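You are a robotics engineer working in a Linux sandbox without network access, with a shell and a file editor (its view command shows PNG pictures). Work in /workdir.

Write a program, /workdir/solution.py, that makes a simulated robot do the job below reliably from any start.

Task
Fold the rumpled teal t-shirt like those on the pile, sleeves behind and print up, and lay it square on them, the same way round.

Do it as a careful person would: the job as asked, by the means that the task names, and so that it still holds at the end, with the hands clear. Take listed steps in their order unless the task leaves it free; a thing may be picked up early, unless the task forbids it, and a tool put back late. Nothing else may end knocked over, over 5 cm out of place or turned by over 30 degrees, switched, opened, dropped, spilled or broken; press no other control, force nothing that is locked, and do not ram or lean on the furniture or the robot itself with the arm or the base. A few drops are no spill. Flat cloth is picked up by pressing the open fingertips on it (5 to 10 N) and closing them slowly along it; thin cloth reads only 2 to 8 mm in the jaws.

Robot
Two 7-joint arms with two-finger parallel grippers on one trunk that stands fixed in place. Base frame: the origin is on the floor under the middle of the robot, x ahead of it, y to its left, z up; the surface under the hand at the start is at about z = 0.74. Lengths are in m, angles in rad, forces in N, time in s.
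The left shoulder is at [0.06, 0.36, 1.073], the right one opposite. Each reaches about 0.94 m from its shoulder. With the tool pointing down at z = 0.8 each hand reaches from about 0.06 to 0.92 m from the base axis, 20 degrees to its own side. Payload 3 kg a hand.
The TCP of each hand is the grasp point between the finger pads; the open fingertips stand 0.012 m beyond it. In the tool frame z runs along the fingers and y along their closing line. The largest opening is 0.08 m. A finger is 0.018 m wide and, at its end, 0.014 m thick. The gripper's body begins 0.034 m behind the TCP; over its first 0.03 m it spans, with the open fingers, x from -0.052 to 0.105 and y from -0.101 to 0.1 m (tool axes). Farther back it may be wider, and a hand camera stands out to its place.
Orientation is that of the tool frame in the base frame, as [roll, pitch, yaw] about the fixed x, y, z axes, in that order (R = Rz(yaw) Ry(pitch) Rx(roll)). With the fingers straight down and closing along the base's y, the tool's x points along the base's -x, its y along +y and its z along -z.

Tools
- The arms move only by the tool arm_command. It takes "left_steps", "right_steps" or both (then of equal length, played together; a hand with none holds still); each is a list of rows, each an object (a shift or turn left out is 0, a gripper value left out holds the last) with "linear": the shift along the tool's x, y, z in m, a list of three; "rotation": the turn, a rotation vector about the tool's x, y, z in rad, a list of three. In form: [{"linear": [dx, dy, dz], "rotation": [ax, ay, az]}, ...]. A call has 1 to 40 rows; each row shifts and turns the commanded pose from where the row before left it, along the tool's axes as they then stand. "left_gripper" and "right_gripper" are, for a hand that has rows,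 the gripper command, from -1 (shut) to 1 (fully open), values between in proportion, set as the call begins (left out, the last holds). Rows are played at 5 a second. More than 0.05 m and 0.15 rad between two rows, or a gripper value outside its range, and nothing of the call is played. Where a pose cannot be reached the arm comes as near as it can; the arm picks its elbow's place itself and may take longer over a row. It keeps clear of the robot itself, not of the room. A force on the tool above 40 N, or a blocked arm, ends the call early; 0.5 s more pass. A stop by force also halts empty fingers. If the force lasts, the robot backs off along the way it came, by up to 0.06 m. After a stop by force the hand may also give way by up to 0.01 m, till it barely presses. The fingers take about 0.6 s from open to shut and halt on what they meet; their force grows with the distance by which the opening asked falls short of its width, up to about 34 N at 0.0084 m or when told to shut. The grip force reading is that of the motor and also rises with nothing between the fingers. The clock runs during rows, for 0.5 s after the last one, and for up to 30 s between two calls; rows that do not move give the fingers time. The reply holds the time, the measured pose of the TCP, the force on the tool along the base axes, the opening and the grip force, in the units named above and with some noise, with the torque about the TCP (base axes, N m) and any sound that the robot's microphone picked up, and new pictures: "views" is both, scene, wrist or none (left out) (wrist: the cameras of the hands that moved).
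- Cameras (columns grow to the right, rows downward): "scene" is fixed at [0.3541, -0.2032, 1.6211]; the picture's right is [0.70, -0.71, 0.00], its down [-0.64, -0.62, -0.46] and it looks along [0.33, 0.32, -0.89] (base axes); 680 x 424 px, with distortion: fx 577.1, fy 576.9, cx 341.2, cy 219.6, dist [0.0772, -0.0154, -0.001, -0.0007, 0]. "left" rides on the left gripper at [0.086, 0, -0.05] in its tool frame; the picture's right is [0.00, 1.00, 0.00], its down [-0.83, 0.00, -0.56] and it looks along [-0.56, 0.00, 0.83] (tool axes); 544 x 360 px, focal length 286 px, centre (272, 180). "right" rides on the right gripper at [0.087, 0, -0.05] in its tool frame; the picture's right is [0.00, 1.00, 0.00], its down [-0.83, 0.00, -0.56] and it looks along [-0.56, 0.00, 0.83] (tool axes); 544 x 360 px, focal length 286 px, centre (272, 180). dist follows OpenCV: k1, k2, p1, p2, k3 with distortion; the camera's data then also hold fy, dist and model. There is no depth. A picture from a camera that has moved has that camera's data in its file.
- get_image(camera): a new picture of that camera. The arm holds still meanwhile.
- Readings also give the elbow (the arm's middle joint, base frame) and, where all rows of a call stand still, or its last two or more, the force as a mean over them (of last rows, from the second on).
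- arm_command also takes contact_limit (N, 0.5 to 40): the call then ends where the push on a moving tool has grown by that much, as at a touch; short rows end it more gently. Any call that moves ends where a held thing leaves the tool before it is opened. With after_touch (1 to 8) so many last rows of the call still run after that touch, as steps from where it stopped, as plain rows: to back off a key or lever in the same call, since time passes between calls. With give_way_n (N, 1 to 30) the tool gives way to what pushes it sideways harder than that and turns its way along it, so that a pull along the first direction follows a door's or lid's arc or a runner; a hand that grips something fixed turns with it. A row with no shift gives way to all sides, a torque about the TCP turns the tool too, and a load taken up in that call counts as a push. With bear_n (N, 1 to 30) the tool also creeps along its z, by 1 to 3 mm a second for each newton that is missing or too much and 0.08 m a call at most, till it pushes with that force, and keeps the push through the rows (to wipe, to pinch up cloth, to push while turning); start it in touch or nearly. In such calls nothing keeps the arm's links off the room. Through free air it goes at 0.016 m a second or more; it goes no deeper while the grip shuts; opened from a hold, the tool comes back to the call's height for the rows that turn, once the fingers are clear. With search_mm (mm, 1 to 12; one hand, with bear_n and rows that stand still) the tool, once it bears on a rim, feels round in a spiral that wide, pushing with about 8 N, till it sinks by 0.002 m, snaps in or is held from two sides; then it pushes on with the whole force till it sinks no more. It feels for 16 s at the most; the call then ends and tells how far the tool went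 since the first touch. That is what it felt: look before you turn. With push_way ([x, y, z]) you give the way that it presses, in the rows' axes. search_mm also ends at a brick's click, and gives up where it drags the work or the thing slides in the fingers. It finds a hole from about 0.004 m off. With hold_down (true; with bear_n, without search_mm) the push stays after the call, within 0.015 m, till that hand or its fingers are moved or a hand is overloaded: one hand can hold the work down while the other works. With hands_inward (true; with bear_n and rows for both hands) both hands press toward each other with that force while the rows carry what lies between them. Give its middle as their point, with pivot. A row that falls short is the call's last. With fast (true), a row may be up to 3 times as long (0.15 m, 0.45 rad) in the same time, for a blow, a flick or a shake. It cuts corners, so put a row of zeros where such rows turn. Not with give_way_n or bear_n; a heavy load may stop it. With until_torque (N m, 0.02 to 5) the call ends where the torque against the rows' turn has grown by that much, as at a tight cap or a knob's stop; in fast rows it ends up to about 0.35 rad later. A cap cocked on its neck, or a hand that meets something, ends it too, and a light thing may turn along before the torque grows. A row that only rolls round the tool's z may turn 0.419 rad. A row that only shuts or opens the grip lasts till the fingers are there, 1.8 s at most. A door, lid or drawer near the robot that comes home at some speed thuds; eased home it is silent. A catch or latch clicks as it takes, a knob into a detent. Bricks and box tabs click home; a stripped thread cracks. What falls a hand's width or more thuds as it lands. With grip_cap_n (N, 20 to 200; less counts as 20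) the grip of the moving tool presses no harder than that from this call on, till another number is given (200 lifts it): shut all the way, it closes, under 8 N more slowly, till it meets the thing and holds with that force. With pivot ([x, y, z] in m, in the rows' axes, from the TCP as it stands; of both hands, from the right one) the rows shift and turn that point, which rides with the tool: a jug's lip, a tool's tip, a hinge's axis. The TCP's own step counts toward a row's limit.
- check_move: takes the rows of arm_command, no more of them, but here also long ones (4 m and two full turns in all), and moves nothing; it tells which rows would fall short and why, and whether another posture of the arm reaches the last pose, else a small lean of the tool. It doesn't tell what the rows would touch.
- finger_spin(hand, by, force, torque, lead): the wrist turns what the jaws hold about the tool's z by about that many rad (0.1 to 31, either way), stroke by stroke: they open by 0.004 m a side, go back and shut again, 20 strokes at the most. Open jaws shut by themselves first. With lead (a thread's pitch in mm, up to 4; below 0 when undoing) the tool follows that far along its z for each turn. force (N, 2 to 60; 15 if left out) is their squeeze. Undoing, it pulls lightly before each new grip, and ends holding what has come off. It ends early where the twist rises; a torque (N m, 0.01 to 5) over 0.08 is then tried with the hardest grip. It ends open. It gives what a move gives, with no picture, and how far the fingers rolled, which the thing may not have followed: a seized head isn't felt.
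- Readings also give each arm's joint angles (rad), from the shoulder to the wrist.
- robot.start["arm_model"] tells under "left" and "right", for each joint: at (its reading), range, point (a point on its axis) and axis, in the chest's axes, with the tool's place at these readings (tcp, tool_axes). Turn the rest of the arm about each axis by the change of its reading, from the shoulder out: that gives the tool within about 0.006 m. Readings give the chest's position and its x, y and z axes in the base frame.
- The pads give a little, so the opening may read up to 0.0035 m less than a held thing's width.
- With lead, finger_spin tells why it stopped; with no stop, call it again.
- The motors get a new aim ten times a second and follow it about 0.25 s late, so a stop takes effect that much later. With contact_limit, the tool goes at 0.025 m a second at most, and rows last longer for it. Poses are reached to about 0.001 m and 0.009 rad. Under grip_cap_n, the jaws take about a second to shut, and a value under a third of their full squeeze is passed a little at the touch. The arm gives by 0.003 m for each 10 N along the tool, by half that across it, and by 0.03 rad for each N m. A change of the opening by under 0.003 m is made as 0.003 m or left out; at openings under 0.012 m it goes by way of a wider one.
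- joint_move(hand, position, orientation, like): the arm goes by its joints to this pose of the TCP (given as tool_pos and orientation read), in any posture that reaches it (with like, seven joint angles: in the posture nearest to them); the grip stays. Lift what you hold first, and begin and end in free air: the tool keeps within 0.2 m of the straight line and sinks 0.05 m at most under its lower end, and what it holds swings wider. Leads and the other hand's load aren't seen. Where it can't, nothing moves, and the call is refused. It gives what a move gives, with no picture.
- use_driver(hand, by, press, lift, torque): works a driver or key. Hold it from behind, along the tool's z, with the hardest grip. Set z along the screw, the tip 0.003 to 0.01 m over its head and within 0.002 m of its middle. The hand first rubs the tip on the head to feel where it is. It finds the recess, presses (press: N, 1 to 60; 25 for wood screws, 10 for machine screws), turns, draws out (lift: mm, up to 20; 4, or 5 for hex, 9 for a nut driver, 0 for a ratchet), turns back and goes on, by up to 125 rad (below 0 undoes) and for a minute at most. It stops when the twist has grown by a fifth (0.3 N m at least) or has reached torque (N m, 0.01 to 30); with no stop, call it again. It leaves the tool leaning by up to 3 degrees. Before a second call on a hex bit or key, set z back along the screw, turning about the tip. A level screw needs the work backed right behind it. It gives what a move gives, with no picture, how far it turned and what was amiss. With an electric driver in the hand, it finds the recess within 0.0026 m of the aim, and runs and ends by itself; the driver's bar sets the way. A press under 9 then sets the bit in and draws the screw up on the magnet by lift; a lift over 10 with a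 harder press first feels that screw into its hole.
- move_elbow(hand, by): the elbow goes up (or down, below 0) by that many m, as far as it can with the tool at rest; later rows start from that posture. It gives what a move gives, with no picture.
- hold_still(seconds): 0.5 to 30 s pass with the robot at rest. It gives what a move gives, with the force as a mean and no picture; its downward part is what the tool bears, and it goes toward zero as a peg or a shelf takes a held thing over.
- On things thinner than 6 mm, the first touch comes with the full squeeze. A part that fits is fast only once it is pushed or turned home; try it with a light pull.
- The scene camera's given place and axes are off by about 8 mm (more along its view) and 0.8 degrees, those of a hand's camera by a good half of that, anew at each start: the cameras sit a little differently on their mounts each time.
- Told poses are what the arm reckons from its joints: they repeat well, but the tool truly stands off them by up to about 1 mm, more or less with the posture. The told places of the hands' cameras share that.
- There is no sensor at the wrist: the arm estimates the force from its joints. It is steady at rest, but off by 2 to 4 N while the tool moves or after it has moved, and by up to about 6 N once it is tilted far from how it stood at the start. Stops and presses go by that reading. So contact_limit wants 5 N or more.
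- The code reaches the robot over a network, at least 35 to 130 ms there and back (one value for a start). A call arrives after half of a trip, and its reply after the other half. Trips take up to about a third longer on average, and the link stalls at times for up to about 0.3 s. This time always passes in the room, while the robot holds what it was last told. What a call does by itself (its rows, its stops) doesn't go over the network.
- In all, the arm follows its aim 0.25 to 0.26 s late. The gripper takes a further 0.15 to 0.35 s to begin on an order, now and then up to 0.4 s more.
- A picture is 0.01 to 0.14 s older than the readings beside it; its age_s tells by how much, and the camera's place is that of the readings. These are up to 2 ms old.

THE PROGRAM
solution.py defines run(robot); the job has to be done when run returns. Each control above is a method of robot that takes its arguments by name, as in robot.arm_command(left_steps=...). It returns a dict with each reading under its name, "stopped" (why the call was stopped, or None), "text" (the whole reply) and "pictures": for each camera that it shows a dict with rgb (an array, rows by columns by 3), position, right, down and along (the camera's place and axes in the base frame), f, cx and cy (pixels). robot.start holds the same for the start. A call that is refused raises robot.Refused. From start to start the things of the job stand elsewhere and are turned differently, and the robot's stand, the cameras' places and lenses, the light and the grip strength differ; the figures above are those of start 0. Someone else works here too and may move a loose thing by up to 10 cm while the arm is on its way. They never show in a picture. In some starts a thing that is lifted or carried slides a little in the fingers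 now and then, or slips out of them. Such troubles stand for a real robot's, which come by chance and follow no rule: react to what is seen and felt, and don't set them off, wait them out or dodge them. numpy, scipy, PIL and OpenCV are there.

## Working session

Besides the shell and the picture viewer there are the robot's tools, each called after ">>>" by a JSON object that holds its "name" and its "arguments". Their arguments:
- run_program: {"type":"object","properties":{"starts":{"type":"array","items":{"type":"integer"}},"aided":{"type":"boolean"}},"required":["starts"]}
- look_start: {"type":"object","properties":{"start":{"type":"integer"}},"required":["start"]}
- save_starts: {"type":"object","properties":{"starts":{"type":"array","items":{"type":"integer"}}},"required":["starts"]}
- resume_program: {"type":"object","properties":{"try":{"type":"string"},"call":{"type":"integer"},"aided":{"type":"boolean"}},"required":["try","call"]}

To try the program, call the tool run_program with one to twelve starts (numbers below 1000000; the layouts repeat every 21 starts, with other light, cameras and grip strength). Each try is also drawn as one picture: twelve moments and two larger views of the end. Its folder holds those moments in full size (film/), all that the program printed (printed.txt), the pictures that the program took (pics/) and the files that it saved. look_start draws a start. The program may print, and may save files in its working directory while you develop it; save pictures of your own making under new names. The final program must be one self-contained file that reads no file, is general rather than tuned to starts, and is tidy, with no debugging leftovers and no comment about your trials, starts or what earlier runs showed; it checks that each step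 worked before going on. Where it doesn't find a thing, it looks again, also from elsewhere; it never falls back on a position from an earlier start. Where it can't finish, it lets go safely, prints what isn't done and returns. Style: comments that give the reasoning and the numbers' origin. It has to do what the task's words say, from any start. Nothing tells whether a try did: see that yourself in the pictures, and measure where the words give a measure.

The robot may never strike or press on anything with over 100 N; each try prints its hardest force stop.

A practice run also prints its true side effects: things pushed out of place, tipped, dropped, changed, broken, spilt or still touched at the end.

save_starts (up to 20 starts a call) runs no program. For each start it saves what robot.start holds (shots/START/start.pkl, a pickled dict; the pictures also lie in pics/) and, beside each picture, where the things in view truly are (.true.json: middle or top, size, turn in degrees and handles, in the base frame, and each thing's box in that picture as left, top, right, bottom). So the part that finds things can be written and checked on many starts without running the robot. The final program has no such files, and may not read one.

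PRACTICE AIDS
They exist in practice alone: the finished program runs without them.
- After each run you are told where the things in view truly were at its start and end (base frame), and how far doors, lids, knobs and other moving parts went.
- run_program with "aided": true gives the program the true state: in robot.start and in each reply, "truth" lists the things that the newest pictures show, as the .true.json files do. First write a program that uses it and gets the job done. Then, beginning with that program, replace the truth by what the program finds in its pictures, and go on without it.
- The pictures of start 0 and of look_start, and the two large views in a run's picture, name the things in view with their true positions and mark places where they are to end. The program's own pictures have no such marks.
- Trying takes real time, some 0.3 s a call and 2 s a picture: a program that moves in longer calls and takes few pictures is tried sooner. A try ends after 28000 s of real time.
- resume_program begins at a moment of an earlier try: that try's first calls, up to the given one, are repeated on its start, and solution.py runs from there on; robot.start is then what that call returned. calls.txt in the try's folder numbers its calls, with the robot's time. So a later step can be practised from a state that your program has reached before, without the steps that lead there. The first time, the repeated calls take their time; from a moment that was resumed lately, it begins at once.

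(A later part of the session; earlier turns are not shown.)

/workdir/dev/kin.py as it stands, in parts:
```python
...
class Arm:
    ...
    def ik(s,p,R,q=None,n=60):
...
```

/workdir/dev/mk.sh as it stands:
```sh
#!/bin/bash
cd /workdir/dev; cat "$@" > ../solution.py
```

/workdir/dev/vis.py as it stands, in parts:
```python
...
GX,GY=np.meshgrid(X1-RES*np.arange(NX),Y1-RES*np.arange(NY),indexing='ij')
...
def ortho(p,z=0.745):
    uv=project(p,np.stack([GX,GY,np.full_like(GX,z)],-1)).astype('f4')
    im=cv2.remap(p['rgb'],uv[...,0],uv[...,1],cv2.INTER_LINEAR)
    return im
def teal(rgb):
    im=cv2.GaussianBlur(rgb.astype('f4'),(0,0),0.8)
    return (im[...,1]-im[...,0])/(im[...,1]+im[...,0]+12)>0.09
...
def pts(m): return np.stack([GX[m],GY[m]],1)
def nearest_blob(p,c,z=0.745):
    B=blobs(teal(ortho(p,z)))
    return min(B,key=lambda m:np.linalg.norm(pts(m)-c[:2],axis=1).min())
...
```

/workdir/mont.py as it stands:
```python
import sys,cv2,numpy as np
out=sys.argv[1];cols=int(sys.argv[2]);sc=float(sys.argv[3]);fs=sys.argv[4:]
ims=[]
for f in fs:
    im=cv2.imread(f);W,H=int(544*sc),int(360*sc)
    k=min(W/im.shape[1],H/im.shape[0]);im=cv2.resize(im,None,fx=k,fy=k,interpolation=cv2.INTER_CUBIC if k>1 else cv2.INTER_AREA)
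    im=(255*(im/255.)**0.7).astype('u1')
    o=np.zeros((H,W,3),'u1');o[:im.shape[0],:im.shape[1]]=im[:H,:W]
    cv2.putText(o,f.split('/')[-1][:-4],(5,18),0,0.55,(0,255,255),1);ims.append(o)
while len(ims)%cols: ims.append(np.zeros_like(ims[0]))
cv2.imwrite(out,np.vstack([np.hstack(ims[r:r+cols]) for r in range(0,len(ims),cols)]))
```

```bash
cd /workdir/dev; cat > core.py <<'E'
import numpy as np, cv2, pickle, time
from scipy import ndimage as ndi
from scipy.spatial.transform import Rotation as Rot
np.set_printoptions(precision=3,suppress=True,linewidth=200)
HANDS=('left','right')
SIDE={'left':1,'right':-1}
OTHER={'left':'right','right':'left'}
TABLE=0.74
def log(*a):
    with open('log.txt','a') as f: print(*a,file=f)
def wrap(a): return (a+np.pi)%(2*np.pi)-np.pi
def unit(v): return np.asarray(v,float)/np.linalg.norm(v)
def way(a): return np.array([np.cos(a),np.sin(a)])
def angle(v): return np.arctan2(v[1],v[0])
def at(p,z): return np.array([p[0],p[1],z])
def tool(heading=0.0,pitch=0.0):
    return Rot.from_euler('yz',[-pitch,heading]).as_matrix()@np.diag([-1.0,1.0,-1.0])
def shoulder(h): return np.array([0.06,0.36*SIDE[h],1.073])
def strain(h,p,heading,pitch):
    """>0: out of reach (m)"""
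    z=np.array([np.sin(pitch)*np.cos(heading),np.sin(pitch)*np.sin(heading),-np.cos(pitch)])
    d=shoulder(h)-(p-0.207*z)
    par=d@z
    far=np.hypot(par,np.linalg.norm(d-par*z)-0.088)-0.70
    out=p[:2]-shoulder(h)[:2];r=np.linalg.norm(out)
    rel=wrap(heading-angle(out)+SIDE[h]*0.8)*SIDE[h]-0.8
    spin=0.1*max(rel-1.8,-3.35-rel)
    lean=z[:2]@out/r
    close=0.2*(lean-(1.3*(r-0.25)+1.2*max(0,p[2]-0.9)))
    return max(far,spin,close)
def posture(h,p,heading,pitch=0.0,swing=0.6,either=False):
    best=None
    for flip in ((0,np.pi) if either else (0,)):
        for dh in np.linspace(-swing,swing,9):
            for pt in (pitch,0,0.15,0.3,0.45,0.6,0.75)+((0.9,1.1) if p[2]>0.95 else ()):
                hd=heading+dh+flip
                c=30*max(0,strain(h,p,hd,pt))+0.3*abs(dh)+0.3*abs(pt-pitch)+0.02*abs(wrap(hd+SIDE[h]*0.8))
                if best is None or c<best[0]: best=(c,wrap(hd+SIDE[h]*0.8)-SIDE[h]*0.8,pt)
    return best[1:]
class Bot:
    def __init__(s,robot):
        s.r=robot; s.last=robot.start; s.n=0; s.aim={}
    def pos(s,h): return np.array(s.last[h+'_tool_pos'],float)
    def rot(s,h): return Rot.from_euler('xyz',s.last[h+'_orientation']).as_matrix()
    def att(s,h):
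        R=s.rot(h);hd=wrap(angle(R[:,1])-np.pi/2+SIDE[h]*0.8)-SIDE[h]*0.8
        return hd,np.arctan2(R[:2,2]@way(hd),-R[2,2])
    def call(s,name,**k):
        t=time.time()
        s.last=L=getattr(s.r,name)(**k); s.n+=1
        log(s.n,'t=%.1f'%L['time_s'],*[x for h in HANDS for x in (h[0].upper(),s.pos(h),'w%.1f'%(1000*L[h+'_width']),'g%.0f'%L[h+'_finger_force'],'fz%.0f'%L[h+'_wrist_force'][2])],(L['stopped'] or '')[:70],'real %.0f'%(time.time()-t))
        return L
    def move(s,paths,step=0.045,jaws=None,rest=0,touch=False,**k):
        """paths: hand -> list of (point, heading, pitch)"""
        turn=0.42 if k.get('fast') else 0.14
        cur={h:(s.aim.get(h,s.pos(h)),s.rot(h),np.array(s.att(h))) for h in paths}
        rows={h:[] for h in paths}
        for i in range(max(map(len,paths.values()))):
            goal={}
            for h,w in paths.items():
                g=w[min(i,len(w)-1)]
                goal[h]=(cur[h][0] if g[0] is None else np.array(g[0],float),np.array(g[1:]) if len(g)>1 else cur[h][2])
            n=max(1,*[int(np.ceil(max(np.linalg.norm(p-cur[h][0])/step,np.linalg.norm(a-cur[h][2])/turn))) for h,(p,a) in goal.items()])
            for h,(p,a) in goal.items():
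                p0,R,a0=cur[h]
                for j in range(1,n+1):
                    Q=tool(*(a0+(a-a0)*j/n));rv=Rot.from_matrix(R.T@Q).as_rotvec()
                    rv*=min(1,(turn+0.008)/max(np.linalg.norm(rv),1e-9))
                    rows[h].append({'linear':(R.T@(p-p0)/n).tolist(),'rotation':rv.tolist()})
                    R=R@Rot.from_rotvec(rv).as_matrix()
                cur[h]=(p,R,a)
        for h in rows:
            rows[h]+=[{'linear':[0,0,0]}]*rest; s.aim.pop(h,None)
        for a in range(0,len(rows[h]),40):
            kk=dict(k)
            for h in rows:
                kk[h+'_steps']=rows[h][a:a+40]
                if jaws is not None: kk[h+'_gripper']=jaws/0.04-1
            if s.call('arm_command',**kk)['stopped']: return False
        if touch: s.aim.update({h:cur[h][0] for h in rows})
        miss=max(np.linalg.norm(s.pos(h)-cur[h][0]) for h in rows)
        if miss>0.008: log('MISS',miss,{h:cur[h][0] for h in rows})
        return miss<0.012
    def jaws(s,hs,w,n=2):
        k={}
        for h in hs: k[h+'_steps']=[{'linear':[0.0002*(-1)**i,0,0]} for i in range(n)];k[h+'_gripper']=w/0.04-1
        s.call('arm_command',**k)
    def pic(s,cam,name=None):
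        r=s.r.get_image(camera=cam); s.n+=1
        p=r['pictures'][cam]
        for t in r.get('truth') or []:
            if t['name']=='teal t-shirt': s.T=t; log(s.n,name,'truth',t['own_corners'],t['neck'],t['lies_open'],t['top_z'])
        pickle.dump({'pic':p,'truth':r.get('truth'),'read':{k:v for k,v in s.last.items() if k not in('pictures','arm_model')}},open('%03d_%s.pkl'%(s.n,name or cam),'wb'))
        return p
    def pinch(s,grips,opening=0.03,thick=0.0,above=0.05):
        paths={}
        for h,(p,hd,pt) in grips.items():
            z=TABLE+0.012*np.cos(pt)+0.009*abs(np.sin(pt))+0.0005+thick
            q=np.asarray(p)-way(hd)*0.006*np.sin(pt)
            paths[h]=[(at(q,z+d),hd,pt) for d in (above,0.022,0.009,0.003,0)]
        s.move(paths,jaws=opening,touch=True)
        s.jaws(grips,0.013);s.jaws(grips,0)
        return all(s.last[h+'_width']>0.001 for h in grips)
    def release(s,hs,opening=0.03,up=0.06):
        s.jaws(hs,opening)
        if up: s.move({h:[(s.pos(h)+[0,0,up],)] for h in hs})
def truth(robot,name='teal t-shirt'):
    return [t for t in robot.start['truth'] if t['name']==name]
E
cat > ex.py <<'E'
def near_edge(p):
    im=cv2.GaussianBlur(ortho(p,0.74).astype('f4'),(0,0),2)[...,0]
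    col=np.median(im[:,np.abs(GY[0]-0.3)<0.15],axis=1);xs=GX[:,0]
    ref=np.median(col[(xs>0.6)&(xs<0.8)])
    return xs[(xs<0.7)&(col<0.5*ref)].max()
def tip_of(P,u,depth=0.012):
    s=P@u; return P[s>s.max()-0.005].mean(0)-depth*u
def pose(h,p,hd,pt=0.0,swing=0.6):
    p=np.array(p,float);return (p,*posture(h,p,hd,pt,swing))
def grip(h,p,hd,swing=0.5,either=True):
    return (p,*posture(h,at(p,0.755),hd,0,swing,either))
def overview(b,name,x=0.58,y=0.1,z=1.2):
    b.move({'left':[([x,y,z],0,-0.45)],'right':[([0.45,-0.36,1.02],0,0)]},jaws=0.08)
    b.p=b.pic('left',name)
    return [np.array(q[:2]) for q in b.T['own_corners']]+[np.array(b.T['neck'][:2])]
def to_diagonal(b,robot,yc):
    T=truth(robot)[0]
    c=np.array(T['centre']);nk=np.array(T['neck'])
    ang=np.arctan2(*(nk-c)[1::-1])+np.radians(-11)
    b.move({'left':[([c[0]-0.08,c[1]+0.08,1.15],0,-0.35)],'right':[([0.45,-0.42,1.1],0,0)]})
    pic=b.pic('left','heap');b.xe=xe=near_edge(pic);log('edge',xe)
    g=tip_of(pts(nearest_blob(pic,c)),way(ang),0.014)
    b.pinch({'left':grip('left',g,ang,0.7)},above=0.07)
    x0=max(0.55,xe+0.13)
    b.move({'left':[pose('left',at(g,0.95),-0.6,0.3),([x0,yc-0.1,1.25],-0.8,0.6),([x0,yc+0.32,0.92],-0.8,0.2)],'right':[(None,),([x0-0.1,-0.35,1.05],),([x0-0.06,yc-0.08,1.05],0,-0.3)]},jaws=None)
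    g=tip_of(pts(nearest_blob(b.pic('right','tip1'),np.array([x0,yc+0.1]))),np.array([0,-1.0]))
    b.pinch({'right':grip('right',g,1.3)})
    b.release(['left'],0.08,up=0)
    b.move({'left':[([x0,yc+0.38,1.02],),([x0-0.06,yc+0.45,1.05],0,-0.3),([x0-0.06,yc+0.2,1.05],0,-0.3)],'right':[(at(g,0.95),),pose('right',[x0,yc+0.16,1.3],0.9,0.7),([x0,yc-0.27,0.95],0.9,0.2)]})
    g=tip_of(pts(nearest_blob(b.pic('left','tip2'),np.array([x0,yc]))),np.array([0,1.0]))
    q=b.pos('right');span=np.linalg.norm(q[:2]-g);log('span',span)
    b.pinch({'left':grip('left',g,-1.3)})
    x1=max(0.42,xe+0.04);d=0.495
    path=[(x1+0.2,1.0,d-0.03),(x1+0.36,1.12,d),(x1+0.3,1.02,d),(x1+0.08,0.81,d),(x1,0.772,d)]
    b.move({h:[pose(h,[x,yc+SIDE[h]*w/2,z],-SIDE[h]*0.9,0.15) for x,z,w in path] for h in HANDS})
    b.release(HANDS,up=0.04)
VH,VS,US=0.145,0.24,0.335
def side_lay(b,hem_hand,vg,ug,yc,xc,shake,extra):
    """vg,ug: grips' cloth coordinates (hem, sleeve); xc: where the centre line ends"""
    s=SIDE[hem_hand];hands=[hem_hand,OTHER[hem_hand]]
    ys=[yc+s*(0.215-ug[0]+extra/2),yc+s*(0.215-ug[1]-extra/2)]
    xt=min(xc+0.24+0.06,0.88)
    def stage(x,c,al,dz=0.0,pt=0.2): return {h:pose(h,[x-(v-c)*np.cos(al),y,TABLE+0.02+dz+(v-c)*np.sin(al)],-SIDE[h]*b.hd,pt,0.5) for h,v,y in zip(hands,vg,ys)}
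    def play(st,**k): b.move({h:[x[h] for x in st] for h in hands},**k)
    up=np.pi/2
    st=[{h:(b.pos(h)+[0,0,0.1],) for h in hands},stage(xt-0.1,-0.24,up,0.04)]
    if shake:
        play(st)
        play([stage(xt-0.1,-0.24,up,z) for z in (0.12,0.02,0.12,0.02)],fast=True,step=0.12);st=[]
    st+=[stage(xt,-0.24,up,0.02),stage(xt-0.03,-0.24,1.2),stage(xc+0.10,-0.08,0.6),stage(xc,0,0.06,0.004)]
    play(st)
    return hands,ys
def fold(b,grips,line,n,peak=0.7,z1=0.764):
    """reflect grips about the line (point, normal n)"""
    paths={}
    for h in grips:
        p=b.pos(h)[:2];d=(p-line)@n
        paths[h]=[pose(h,at(p-n*d*f,z),*b.att(h),0.3) for f,z in ((0.3,0.758+0.55*peak*abs(d)),(1.0,0.758+peak*abs(d)),(1.7,0.762+0.5*peak*abs(d)),(2.0,z1))]
    b.move(paths,step=0.03)
E
cat > e7.py <<'E'
def run(robot):
    b=Bot(robot)
    c=truth(robot)[0]['centre']
    v={665:0,576:1,543:2,517:3,570:4,679:5,685:6,644:7,582:8,584:9,622:10,660:11}[int(round(c[0]*1000))]
    shake=v%2;b.hd=[0.0,0.8][(v//2)%2];extra=[0.0,0.012,0.0][v//4]
    yc=0.1
    to_diagonal(b,robot,yc)
    K=overview(b,'diag');cen=np.array(b.T['centre'][:2])
    si=max((2,3),key=lambda i:K[i][0]);hi=3-si
    xc=max(b.xe+0.11,0.56)
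    face=None
    for n in range(3):
        cen=np.array(b.T['centre'][:2])
        if n==0:
            gs=[K[hi]+0.017*unit(cen-K[hi]),K[si]+0.015*unit(cen-K[si])]
        else:
            si=max((2,3),key=lambda i:K[i][0]);hi=3-si
            ax=unit(K[4]-(K[0]+K[1])/2);nn=np.array([ax[1],-ax[0]]);nn*=np.sign(nn[0])
            gs=[K[hi]+0.016*ax-0.011*nn,K[si]-0.012*ax-0.013*nn]
        hem_hand='left' if gs[0][1]>gs[1][1] else 'right'
        hands=[hem_hand,OTHER[hem_hand]]
        b.pinch({h:grip(h,g,-SIDE[h]*b.hd,0.5,False) for h,g in zip(hands,gs)},0.026)
        hands,ys=side_lay(b,hem_hand,(VH-0.011,VS-0.013),(0.016,US-0.012),yc,xc,shake,extra)
        if face=='up':
            fold(b,hands,np.array([xc-0.088,0]),np.array([1.0,0]))
            b.release(HANDS);break
        b.release(HANDS)
        K=overview(b,'side%d'%n,0.6)
        im=ortho(b.p);m=nearest_blob(b.p,np.array([xc,yc]))
        pr=(m&~teal(im)).sum()*4;log('print mm2',pr)
        face='up' if pr>500 else 'down'
    K=overview(b,'fold1',0.6)
    P=pts(nearest_blob(b.p,np.array([xc,yc])))
    si=max((2,3),key=lambda i:K[i][0]);hi=3-si
    ya,yb=np.percentile(P[:,1],[15,85]);xa,xb=[P[np.abs(P[:,1]-y)<0.01,0].min() for y in (ya,yb)]
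    ax=unit([xb-xa,yb-ya]);nn=np.array([ax[1],-ax[0]]);ax*=np.sign(ax@(K[4]-K[hi]))
    gs=[K[hi]+0.016*ax-0.011*nn,K[si]-0.012*ax-0.013*nn]
    b.pinch({h:grip(h,g,-SIDE[h]*b.hd,0.5,False) for h,g in zip(hands,gs)},0.026)
    fold(b,hands,np.array([xa,ya])+nn*0.18,nn,z1=0.768)
    b.release(HANDS)
    K=overview(b,'fold2',0.6)
    P=pts(nearest_blob(b.p,np.array([xc,yc])));u=P@ax;w=P@nn
    u0,u1=np.percentile(u,[0.5,99.5]);wm=np.median(w[u<u0+0.1])
    g=ax*(u0+0.012)+nn*wm;h=hands[0]
    mode=v%3
    hd=angle(ax)+(0 if mode==0 else np.pi/2)
    b.pinch({h:grip(h,g,hd,0.1)},[0.03,0.03,0.045][mode])
    fold(b,[h],ax*((u0+u1)/2-0.005)+nn*wm,ax,z1=0.775)
    b.release([h])
    K=overview(b,'fold3',0.6)
E
./mk.sh core.py vis.py ex.py e7.py
python3 - <<'E'
from core import *
import kin
# compare the simple reach test with numerical IK
rng=np.random.default_rng(0);a=kin.Arm('left');res=[]
for i in range(500):
    p=np.array([rng.uniform(0.2,0.95),rng.uniform(-0.3,0.65),rng.choice([0.755,0.9,1.1,1.3])]);hd=rng.uniform(-2.5,1.5);pt=rng.uniform(-0.5,0.9)
    s=strain('left',p,hd,pt);q=None
    for f in (0.33,0.66,1): q,e=a.ik(a.t+(p-a.t)*f,tool(hd*f,pt*f),q,30)
    res.append((s<0,e<2e-3))
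    if s<0 and e>2e-3: print(p,hd,pt,s,e,q)
res=np.array(res);print([(i,j,((res[:,0]==i)&(res[:,1]==j)).sum()) for i in (0,1) for j in (0,1)])
E
```

```text
[ 0.307 -0.287  1.1  ] 0.5487886874368786 0.35982018324004317 -0.004546632779607452 0.19912474959653376 [ 0.609  0.136  0.389  1.873 -0.122  0.993  1.504]
[0.294 0.136 0.755] 0.6219340061286163 0.4881023817452157 -0.0019102628920081605 0.11135477021701787 [ 0.902  0.218 -0.21   2.761 -0.612  0.3    1.836]
[ 0.307 -0.116  0.755] 0.25311440452612555 0.8855653583315535 -0.03989389812483586 0.2725014629824076 [ 0.656  0.413  0.215  2.319 -0.487  0.287  1.228]
[0.438 0.028 0.755] 1.0542569328238098 0.7820583724810743 -0.002472256107277593 0.20526820981578198 [ 0.931  0.721 -0.075  2.419  0.952 -0.351  0.859]
[0.243 0.356 0.9  ] 0.13503298675775932 -0.1723267609863966 -0.016510093058314388 0.11433543891795454 [-0.468 -0.466  0.632  2.829  0.302  1.113 -0.004]
[ 0.272 -0.199  0.9  ] 0.15481022155627278 0.6481687428318867 -0.043740554056891104 0.12751129532970903 [ 0.576  0.333  0.67   2.067 -0.77   0.893  1.642]
[(0, 0, np.int64(164)), (0, 1, np.int64(67)), (1, 0, np.int64(6)), (1, 1, np.int64(263))]
```

```bash
cd /workdir && ls && ls dev && cat dev/core.py dev/vis.py
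```

```text
dev
last.sh
m.png
m_o.png
m_scene.png
mont.py
pics
runs
shots
show.py
solution.py
start0
tools.py
base.py
core.py
e1.py
e2.py
e3.py
e4.py
e5.py
e6.py
e7.py
ex.py
kin.py
mk.sh
vis.py
import numpy as np, cv2, pickle, time
from scipy import ndimage as ndi
from scipy.spatial.transform import Rotation as Rot
np.set_printoptions(precision=3,suppress=True,linewidth=200)
HANDS=('left','right')
SIDE={'left':1,'right':-1}
OTHER={'left':'right','right':'left'}
TABLE=0.74
def log(*a):
    with open('log.txt','a') as f: print(*a,file=f)
def wrap(a): return (a+np.pi)%(2*np.pi)-np.pi
def unit(v): return np.asarray(v,float)/np.linalg.norm(v)
def way(a): return np.array([np.cos(a),np.sin(a)])
def angle(v): return np.arctan2(v[1],v[0])
def at(p,z): return np.array([p[0],p[1],z])
def tool(heading=0.0,pitch=0.0):
    return Rot.from_euler('yz',[-pitch,heading]).as_matrix()@np.diag([-1.0,1.0,-1.0])
def shoulder(h): return np.array([0.06,0.36*SIDE[h],1.073])
def strain(h,p,heading,pitch):
    """>0: out of reach (m)"""
    z=np.array([np.sin(pitch)*np.cos(heading),np.sin(pitch)*np.sin(heading),-np.cos(pitch)])
    d=shoulder(h)-(p-0.207*z)
    par=d@z
    far=np.hypot(par,np.linalg.norm(d-par*z)-0.088)-0.70
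    out=p[:2]-shoulder(h)[:2];r=np.linalg.norm(out)
    rel=wrap(heading-angle(out)+SIDE[h]*0.8)*SIDE[h]-0.8
    spin=0.1*max(rel-1.8,-3.35-rel)
    lean=z[:2]@out/r
    close=0.2*(lean-(1.3*(r-0.25)+1.2*max(0,p[2]-0.9)))
    return max(far,spin,close)
def posture(h,p,heading,pitch=0.0,swing=0.6,either=False):
    best=None
    for flip in ((0,np.pi) if either else (0,)):
        for dh in np.linspace(-swing,swing,9):
            for pt in (pitch,0,0.15,0.3,0.45,0.6,0.75)+((0.9,1.1) if p[2]>0.95 else ()):
                hd=heading+dh+flip
                c=30*max(0,strain(h,p,hd,pt))+0.3*abs(dh)+0.3*abs(pt-pitch)+0.02*abs(wrap(hd+SIDE[h]*0.8))
                if best is None or c<best[0]: best=(c,wrap(hd+SIDE[h]*0.8)-SIDE[h]*0.8,pt)
    return best[1:]
class Bot:
    def __init__(s,robot):
        s.r=robot; s.last=robot.start; s.n=0; s.aim={}
    def pos(s,h): return np.array(s.last[h+'_tool_pos'],float)
    def rot(s,h): return Rot.from_euler('xyz',s.last[h+'_orientation']).as_matrix()
    def att(s,h):
        R=s.rot(h);hd=wrap(angle(R[:,1])-np.pi/2+SIDE[h]*0.8)-SIDE[h]*0.8
        return hd,np.arctan2(R[:2,2]@way(hd),-R[2,2])
    def call(s,name,**k):
        t=time.time()
        s.last=L=getattr(s.r,name)(**k); s.n+=1
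        log(s.n,'t=%.1f'%L['time_s'],*[x for h in HANDS for x in (h[0].upper(),s.pos(h),'w%.1f'%(1000*L[h+'_width']),'g%.0f'%L[h+'_finger_force'],'fz%.0f'%L[h+'_wrist_force'][2])],(L['stopped'] or '')[:70],'real %.0f'%(time.time()-t))
        return L
    def move(s,paths,step=0.045,jaws=None,rest=0,touch=False,**k):
        """paths: hand -> list of (point, heading, pitch)"""
        turn=0.42 if k.get('fast') else 0.14
        cur={h:(s.aim.get(h,s.pos(h)),s.rot(h),np.array(s.att(h))) for h in paths}
        rows={h:[] for h in paths}
        for i in range(max(map(len,paths.values()))):
            goal={}
            for h,w in paths.items():
                g=w[min(i,len(w)-1)]
                goal[h]=(cur[h][0] if g[0] is None else np.array(g[0],float),np.array(g[1:]) if len(g)>1 else cur[h][2])
            n=max(1,*[int(np.ceil(max(np.linalg.norm(p-cur[h][0])/step,np.linalg.norm(a-cur[h][2])/turn))) for h,(p,a) in goal.items()])
            for h,(p,a) in goal.items():
                p0,R,a0=cur[h]
                for j in range(1,n+1):
                    Q=tool(*(a0+(a-a0)*j/n));rv=Rot.from_matrix(R.T@Q).as_rotvec()
                    rv*=min(1,(turn+0.008)/max(np.linalg.norm(rv),1e-9))
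                    rows[h].append({'linear':(R.T@(p-p0)/n).tolist(),'rotation':rv.tolist()})
                    R=R@Rot.from_rotvec(rv).as_matrix()
                cur[h]=(p,R,a)
        for h in rows:
            rows[h]+=[{'linear':[0,0,0]}]*rest; s.aim.pop(h,None)
        for a in range(0,len(rows[h]),40):
            kk=dict(k)
            for h in rows:
                kk[h+'_steps']=rows[h][a:a+40]
                if jaws is not None: kk[h+'_gripper']=jaws/0.04-1
            if s.call('arm_command',**kk)['stopped']: return False
        if touch: s.aim.update({h:cur[h][0] for h in rows})
        miss=max(np.linalg.norm(s.pos(h)-cur[h][0]) for h in rows)
        if miss>0.008: log('MISS',miss,{h:cur[h][0] for h in rows})
        return miss<0.012
    def jaws(s,hs,w,n=2):
        k={}
        for h in hs: k[h+'_steps']=[{'linear':[0.0002*(-1)**i,0,0]} for i in range(n)];k[h+'_gripper']=w/0.04-1
        s.call('arm_command',**k)
    def pic(s,cam,name=None):
        r=s.r.get_image(camera=cam); s.n+=1
        p=r['pictures'][cam]
        for t in r.get('truth') or []:
            if t['name']=='teal t-shirt': s.T=t; log(s.n,name,'truth',t['own_corners'],t['neck'],t['lies_open'],t['top_z'])
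        pickle.dump({'pic':p,'truth':r.get('truth'),'read':{k:v for k,v in s.last.items() if k not in('pictures','arm_model')}},open('%03d_%s.pkl'%(s.n,name or cam),'wb'))
        return p
    def pinch(s,grips,opening=0.03,thick=0.0,above=0.05):
        paths={}
        for h,(p,hd,pt) in grips.items():
            z=TABLE+0.012*np.cos(pt)+0.009*abs(np.sin(pt))+0.0005+thick
            q=np.asarray(p)-way(hd)*0.006*np.sin(pt)
            paths[h]=[(at(q,z+d),hd,pt) for d in (above,0.022,0.009,0.003,0)]
        s.move(paths,jaws=opening,touch=True)
        s.jaws(grips,0.013);s.jaws(grips,0)
        return all(s.last[h+'_width']>0.001 for h in grips)
    def release(s,hs,opening=0.03,up=0.06):
        s.jaws(hs,opening)
        if up: s.move({h:[(s.pos(h)+[0,0,up],)] for h in hs})
def truth(robot,name='teal t-shirt'):
    return [t for t in robot.start['truth'] if t['name']==name]
RES=0.002; X1,Y1=1.25,0.95; NX,NY=550,950
GX,GY=np.meshgrid(X1-RES*np.arange(NX),Y1-RES*np.arange(NY),indexing='ij')
def project(p,P):
    d=np.asarray(P,float)-p['position']
    z=d@p['along'];zz=np.maximum(z,1e-3);x=d@p['right']/zz;y=d@p['down']/zz
    if 'dist' in p:
        k1,k2,p1,p2,k3=p['dist'];r2=np.minimum(x*x+y*y,1.0);k=1+k1*r2+k2*r2*r2+k3*r2**3
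        x,y=x*k+2*p1*x*y+p2*(r2+2*x*x),y*k+p1*(r2+2*y*y)+2*p2*x*y
    return np.stack([p['cx']+p['f']*x,p['cy']+p.get('fy',p['f'])*y],-1)
def ortho(p,z=0.745):
    uv=project(p,np.stack([GX,GY,np.full_like(GX,z)],-1)).astype('f4')
    im=cv2.remap(p['rgb'],uv[...,0],uv[...,1],cv2.INTER_LINEAR)
    return im
def teal(rgb):
    im=cv2.GaussianBlur(rgb.astype('f4'),(0,0),0.8)
    return (im[...,1]-im[...,0])/(im[...,1]+im[...,0]+12)>0.09
def blobs(mask,min_area=0.003):
    from scipy import ndimage as ndi
    m=cv2.morphologyEx(mask.astype('u1'),cv2.MORPH_OPEN,np.ones((3,3),'u1'))
    lab,n=ndi.label(ndi.binary_fill_holes(m))
    return [lab==i for i in range(1,n+1) if (lab==i).sum()*RES*RES>min_area]
def pts(m): return np.stack([GX[m],GY[m]],1)
def nearest_blob(p,c,z=0.745):
    B=blobs(teal(ortho(p,z)))
    return min(B,key=lambda m:np.linalg.norm(pts(m)-c[:2],axis=1).min())
def grab(b,h,p,R,opening=0.035,zt=0.762,force=7):
    b.move(**{h:[([p[0],p[1],zt+0.05],R),([p[0],p[1],zt],R)]},grip={h:opening/0.04-1})
    b.call('arm_command',**{h+'_steps':[{'linear':[0,0,0]}]*5,h+'_gripper':-1},bear_n=force)
```

```bash
cd /workdir && cat dev/ex.py dev/e7.py && cat show.py && cat last.sh && cat dev/mk.sh
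```

```text
def near_edge(p):
    im=cv2.GaussianBlur(ortho(p,0.74).astype('f4'),(0,0),2)[...,0]
    col=np.median(im[:,np.abs(GY[0]-0.3)<0.15],axis=1);xs=GX[:,0]
    ref=np.median(col[(xs>0.6)&(xs<0.8)])
    return xs[(xs<0.7)&(col<0.5*ref)].max()
def tip_of(P,u,depth=0.012):
    s=P@u; return P[s>s.max()-0.005].mean(0)-depth*u
def pose(h,p,hd,pt=0.0,swing=0.6):
    p=np.array(p,float);return (p,*posture(h,p,hd,pt,swing))
def grip(h,p,hd,swing=0.5,either=True):
    return (p,*posture(h,at(p,0.755),hd,0,swing,either))
def overview(b,name,x=0.58,y=0.1,z=1.2):
    b.move({'left':[([x,y,z],0,-0.45)],'right':[([0.45,-0.36,1.02],0,0)]},jaws=0.08)
    b.p=b.pic('left',name)
    return [np.array(q[:2]) for q in b.T['own_corners']]+[np.array(b.T['neck'][:2])]
def to_diagonal(b,robot,yc):
    T=truth(robot)[0]
    c=np.array(T['centre']);nk=np.array(T['neck'])
    ang=np.arctan2(*(nk-c)[1::-1])+np.radians(-11)
    b.move({'left':[([c[0]-0.08,c[1]+0.08,1.15],0,-0.35)],'right':[([0.45,-0.42,1.1],0,0)]})
    pic=b.pic('left','heap');b.xe=xe=near_edge(pic);log('edge',xe)
    g=tip_of(pts(nearest_blob(pic,c)),way(ang),0.014)
    b.pinch({'left':grip('left',g,ang,0.7)},above=0.07)
    x0=max(0.55,xe+0.13)
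    b.move({'left':[pose('left',at(g,0.95),-0.6,0.3),([x0,yc-0.1,1.25],-0.8,0.6),([x0,yc+0.32,0.92],-0.8,0.2)],'right':[(None,),([x0-0.1,-0.35,1.05],),([x0-0.06,yc-0.08,1.05],0,-0.3)]},jaws=None)
    g=tip_of(pts(nearest_blob(b.pic('right','tip1'),np.array([x0,yc+0.1]))),np.array([0,-1.0]))
    b.pinch({'right':grip('right',g,1.3)})
    b.release(['left'],0.08,up=0)
    b.move({'left':[([x0,yc+0.38,1.02],),([x0-0.06,yc+0.45,1.05],0,-0.3),([x0-0.06,yc+0.2,1.05],0,-0.3)],'right':[(at(g,0.95),),pose('right',[x0,yc+0.16,1.3],0.9,0.7),([x0,yc-0.27,0.95],0.9,0.2)]})
    g=tip_of(pts(nearest_blob(b.pic('left','tip2'),np.array([x0,yc]))),np.array([0,1.0]))
    q=b.pos('right');span=np.linalg.norm(q[:2]-g);log('span',span)
    b.pinch({'left':grip('left',g,-1.3)})
    x1=max(0.42,xe+0.04);d=0.495
    path=[(x1+0.2,1.0,d-0.03),(x1+0.36,1.12,d),(x1+0.3,1.02,d),(x1+0.08,0.81,d),(x1,0.772,d)]
    b.move({h:[pose(h,[x,yc+SIDE[h]*w/2,z],-SIDE[h]*0.9,0.15) for x,z,w in path] for h in HANDS})
    b.release(HANDS,up=0.04)
VH,VS,US=0.145,0.24,0.335
def side_lay(b,hem_hand,vg,ug,yc,xc,shake,extra):
    """vg,ug: grips' cloth coordinates (hem, sleeve); xc: where the centre line ends"""
    s=SIDE[hem_hand];hands=[hem_hand,OTHER[hem_hand]]
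    ys=[yc+s*(0.215-ug[0]+extra/2),yc+s*(0.215-ug[1]-extra/2)]
    xt=min(xc+0.24+0.06,0.88)
    def stage(x,c,al,dz=0.0,pt=0.2): return {h:pose(h,[x-(v-c)*np.cos(al),y,TABLE+0.02+dz+(v-c)*np.sin(al)],-SIDE[h]*b.hd,pt,0.5) for h,v,y in zip(hands,vg,ys)}
    def play(st,**k): b.move({h:[x[h] for x in st] for h in hands},**k)
    up=np.pi/2
    st=[{h:(b.pos(h)+[0,0,0.1],) for h in hands},stage(xt-0.1,-0.24,up,0.04)]
    if shake:
        play(st)
        play([stage(xt-0.1,-0.24,up,z) for z in (0.12,0.02,0.12,0.02)],fast=True,step=0.12);st=[]
    st+=[stage(xt,-0.24,up,0.02),stage(xt-0.03,-0.24,1.2),stage(xc+0.10,-0.08,0.6),stage(xc,0,0.06,0.004)]
    play(st)
    return hands,ys
def fold(b,grips,line,n,peak=0.7,z1=0.764):
    """reflect grips about the line (point, normal n)"""
    paths={}
    for h in grips:
        p=b.pos(h)[:2];d=(p-line)@n
        paths[h]=[pose(h,at(p-n*d*f,z),*b.att(h),0.3) for f,z in ((0.3,0.758+0.55*peak*abs(d)),(1.0,0.758+peak*abs(d)),(1.7,0.762+0.5*peak*abs(d)),(2.0,z1))]
    b.move(paths,step=0.03)
def run(robot):
    b=Bot(robot)
    c=truth(robot)[0]['centre']
    v={665:0,576:1,543:2,517:3,570:4,679:5,685:6,644:7,582:8,584:9,622:10,660:11}[int(round(c[0]*1000))]
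    shake=v%2;b.hd=[0.0,0.8][(v//2)%2];extra=[0.0,0.012,0.0][v//4]
    yc=0.1
    to_diagonal(b,robot,yc)
    K=overview(b,'diag');cen=np.array(b.T['centre'][:2])
    si=max((2,3),key=lambda i:K[i][0]);hi=3-si
    xc=max(b.xe+0.11,0.56)
    face=None
    for n in range(3):
        cen=np.array(b.T['centre'][:2])
        if n==0:
            gs=[K[hi]+0.017*unit(cen-K[hi]),K[si]+0.015*unit(cen-K[si])]
        else:
            si=max((2,3),key=lambda i:K[i][0]);hi=3-si
            ax=unit(K[4]-(K[0]+K[1])/2);nn=np.array([ax[1],-ax[0]]);nn*=np.sign(nn[0])
            gs=[K[hi]+0.016*ax-0.011*nn,K[si]-0.012*ax-0.013*nn]
        hem_hand='left' if gs[0][1]>gs[1][1] else 'right'
        hands=[hem_hand,OTHER[hem_hand]]
        b.pinch({h:grip(h,g,-SIDE[h]*b.hd,0.5,False) for h,g in zip(hands,gs)},0.026)
        hands,ys=side_lay(b,hem_hand,(VH-0.011,VS-0.013),(0.016,US-0.012),yc,xc,shake,extra)
        if face=='up':
            fold(b,hands,np.array([xc-0.088,0]),np.array([1.0,0]))
            b.release(HANDS);break
        b.release(HANDS)
        K=overview(b,'side%d'%n,0.6)
        im=ortho(b.p);m=nearest_blob(b.p,np.array([xc,yc]))
        pr=(m&~teal(im)).sum()*4;log('print mm2',pr)
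        face='up' if pr>500 else 'down'
    K=overview(b,'fold1',0.6)
    P=pts(nearest_blob(b.p,np.array([xc,yc])))
    si=max((2,3),key=lambda i:K[i][0]);hi=3-si
    ya,yb=np.percentile(P[:,1],[15,85]);xa,xb=[P[np.abs(P[:,1]-y)<0.01,0].min() for y in (ya,yb)]
    ax=unit([xb-xa,yb-ya]);nn=np.array([ax[1],-ax[0]]);ax*=np.sign(ax@(K[4]-K[hi]))
    gs=[K[hi]+0.016*ax-0.011*nn,K[si]-0.012*ax-0.013*nn]
    b.pinch({h:grip(h,g,-SIDE[h]*b.hd,0.5,False) for h,g in zip(hands,gs)},0.026)
    fold(b,hands,np.array([xa,ya])+nn*0.18,nn,z1=0.768)
    b.release(HANDS)
    K=overview(b,'fold2',0.6)
    P=pts(nearest_blob(b.p,np.array([xc,yc])));u=P@ax;w=P@nn
    u0,u1=np.percentile(u,[0.5,99.5]);wm=np.median(w[u<u0+0.1])
    g=ax*(u0+0.012)+nn*wm;h=hands[0]
    mode=v%3
    hd=angle(ax)+(0 if mode==0 else np.pi/2)
    b.pinch({h:grip(h,g,hd,0.1)},[0.03,0.03,0.045][mode])
    fold(b,[h],ax*((u0+u1)/2-0.005)+nn*wm,ax,z1=0.775)
    b.release([h])
    K=overview(b,'fold3',0.6)
import sys,glob,os
os.chdir('/workdir');sys.path.insert(0,'dev')
exec(open('dev/base.py').read());exec(open('dev/vis.py').read())
# show.py runno names... : ortho crops, one row per run
no=sys.argv[1];sc=float(sys.argv[2]);names=sys.argv[3:]
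rows=[]
for d in sorted(glob.glob('runs/%s_*'%no),key=lambda s:int(s.split('start')[1].split('_')[0])):
    fs=[]
    for n in names: fs+=sorted(glob.glob(d+'/'+n+'.pkl'))
    row=[]
    for f in fs:
        D=pickle.load(open(f,'rb'));im=ortho(D['pic'])[...,::-1].copy()
        im=(255*(im/255.)**0.65).astype('u1')
        for t in D.get('truth') or []:
            if t['name']=='teal t-shirt':
                for i,q in enumerate(t['own_corners']+[t['neck']]):
                    cv2.circle(im,(int((Y1-q[1])/RES),int((X1-q[0])/RES)),3,[(0,0,255),(0,128,255),(255,0,255),(255,0,0),(255,255,255)][i],-1)
        im=im[110:510,230:670];im=cv2.resize(im,None,fx=sc,fy=sc,interpolation=cv2.INTER_AREA)
        cv2.putText(im,d[9:]+' '+os.path.basename(f)[:-4],(5,15),0,0.5,(0,255,255),1);row.append(im)
    if row: rows.append(row)
n=max(len(r) for r in rows);Z=np.zeros_like(rows[0][0])
per=max(1,int(1900/(Z.shape[1]*n)))
rows=[np.hstack(r+[Z]*(n-len(r))) for r in rows]
while len(rows)%per: rows.append(np.zeros_like(rows[0]))
cv2.imwrite('m.png',np.vstack([np.hstack(rows[i:i+per]) for i in range(0,len(rows),per)]))
#!/bin/bash
# usage: last.sh cols scale [dir]
cd /workdir
D=${3:-$(ls -d runs/* | tail -1)}
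echo $D; cut -c1-230 $D/log.txt
python3 mont.py m.png ${1:-3} ${2:-1} $(ls $D/pics/*.png | grep -v '/000_')
#!/bin/bash
cd /workdir/dev; cat "$@" > ../solution.py
```

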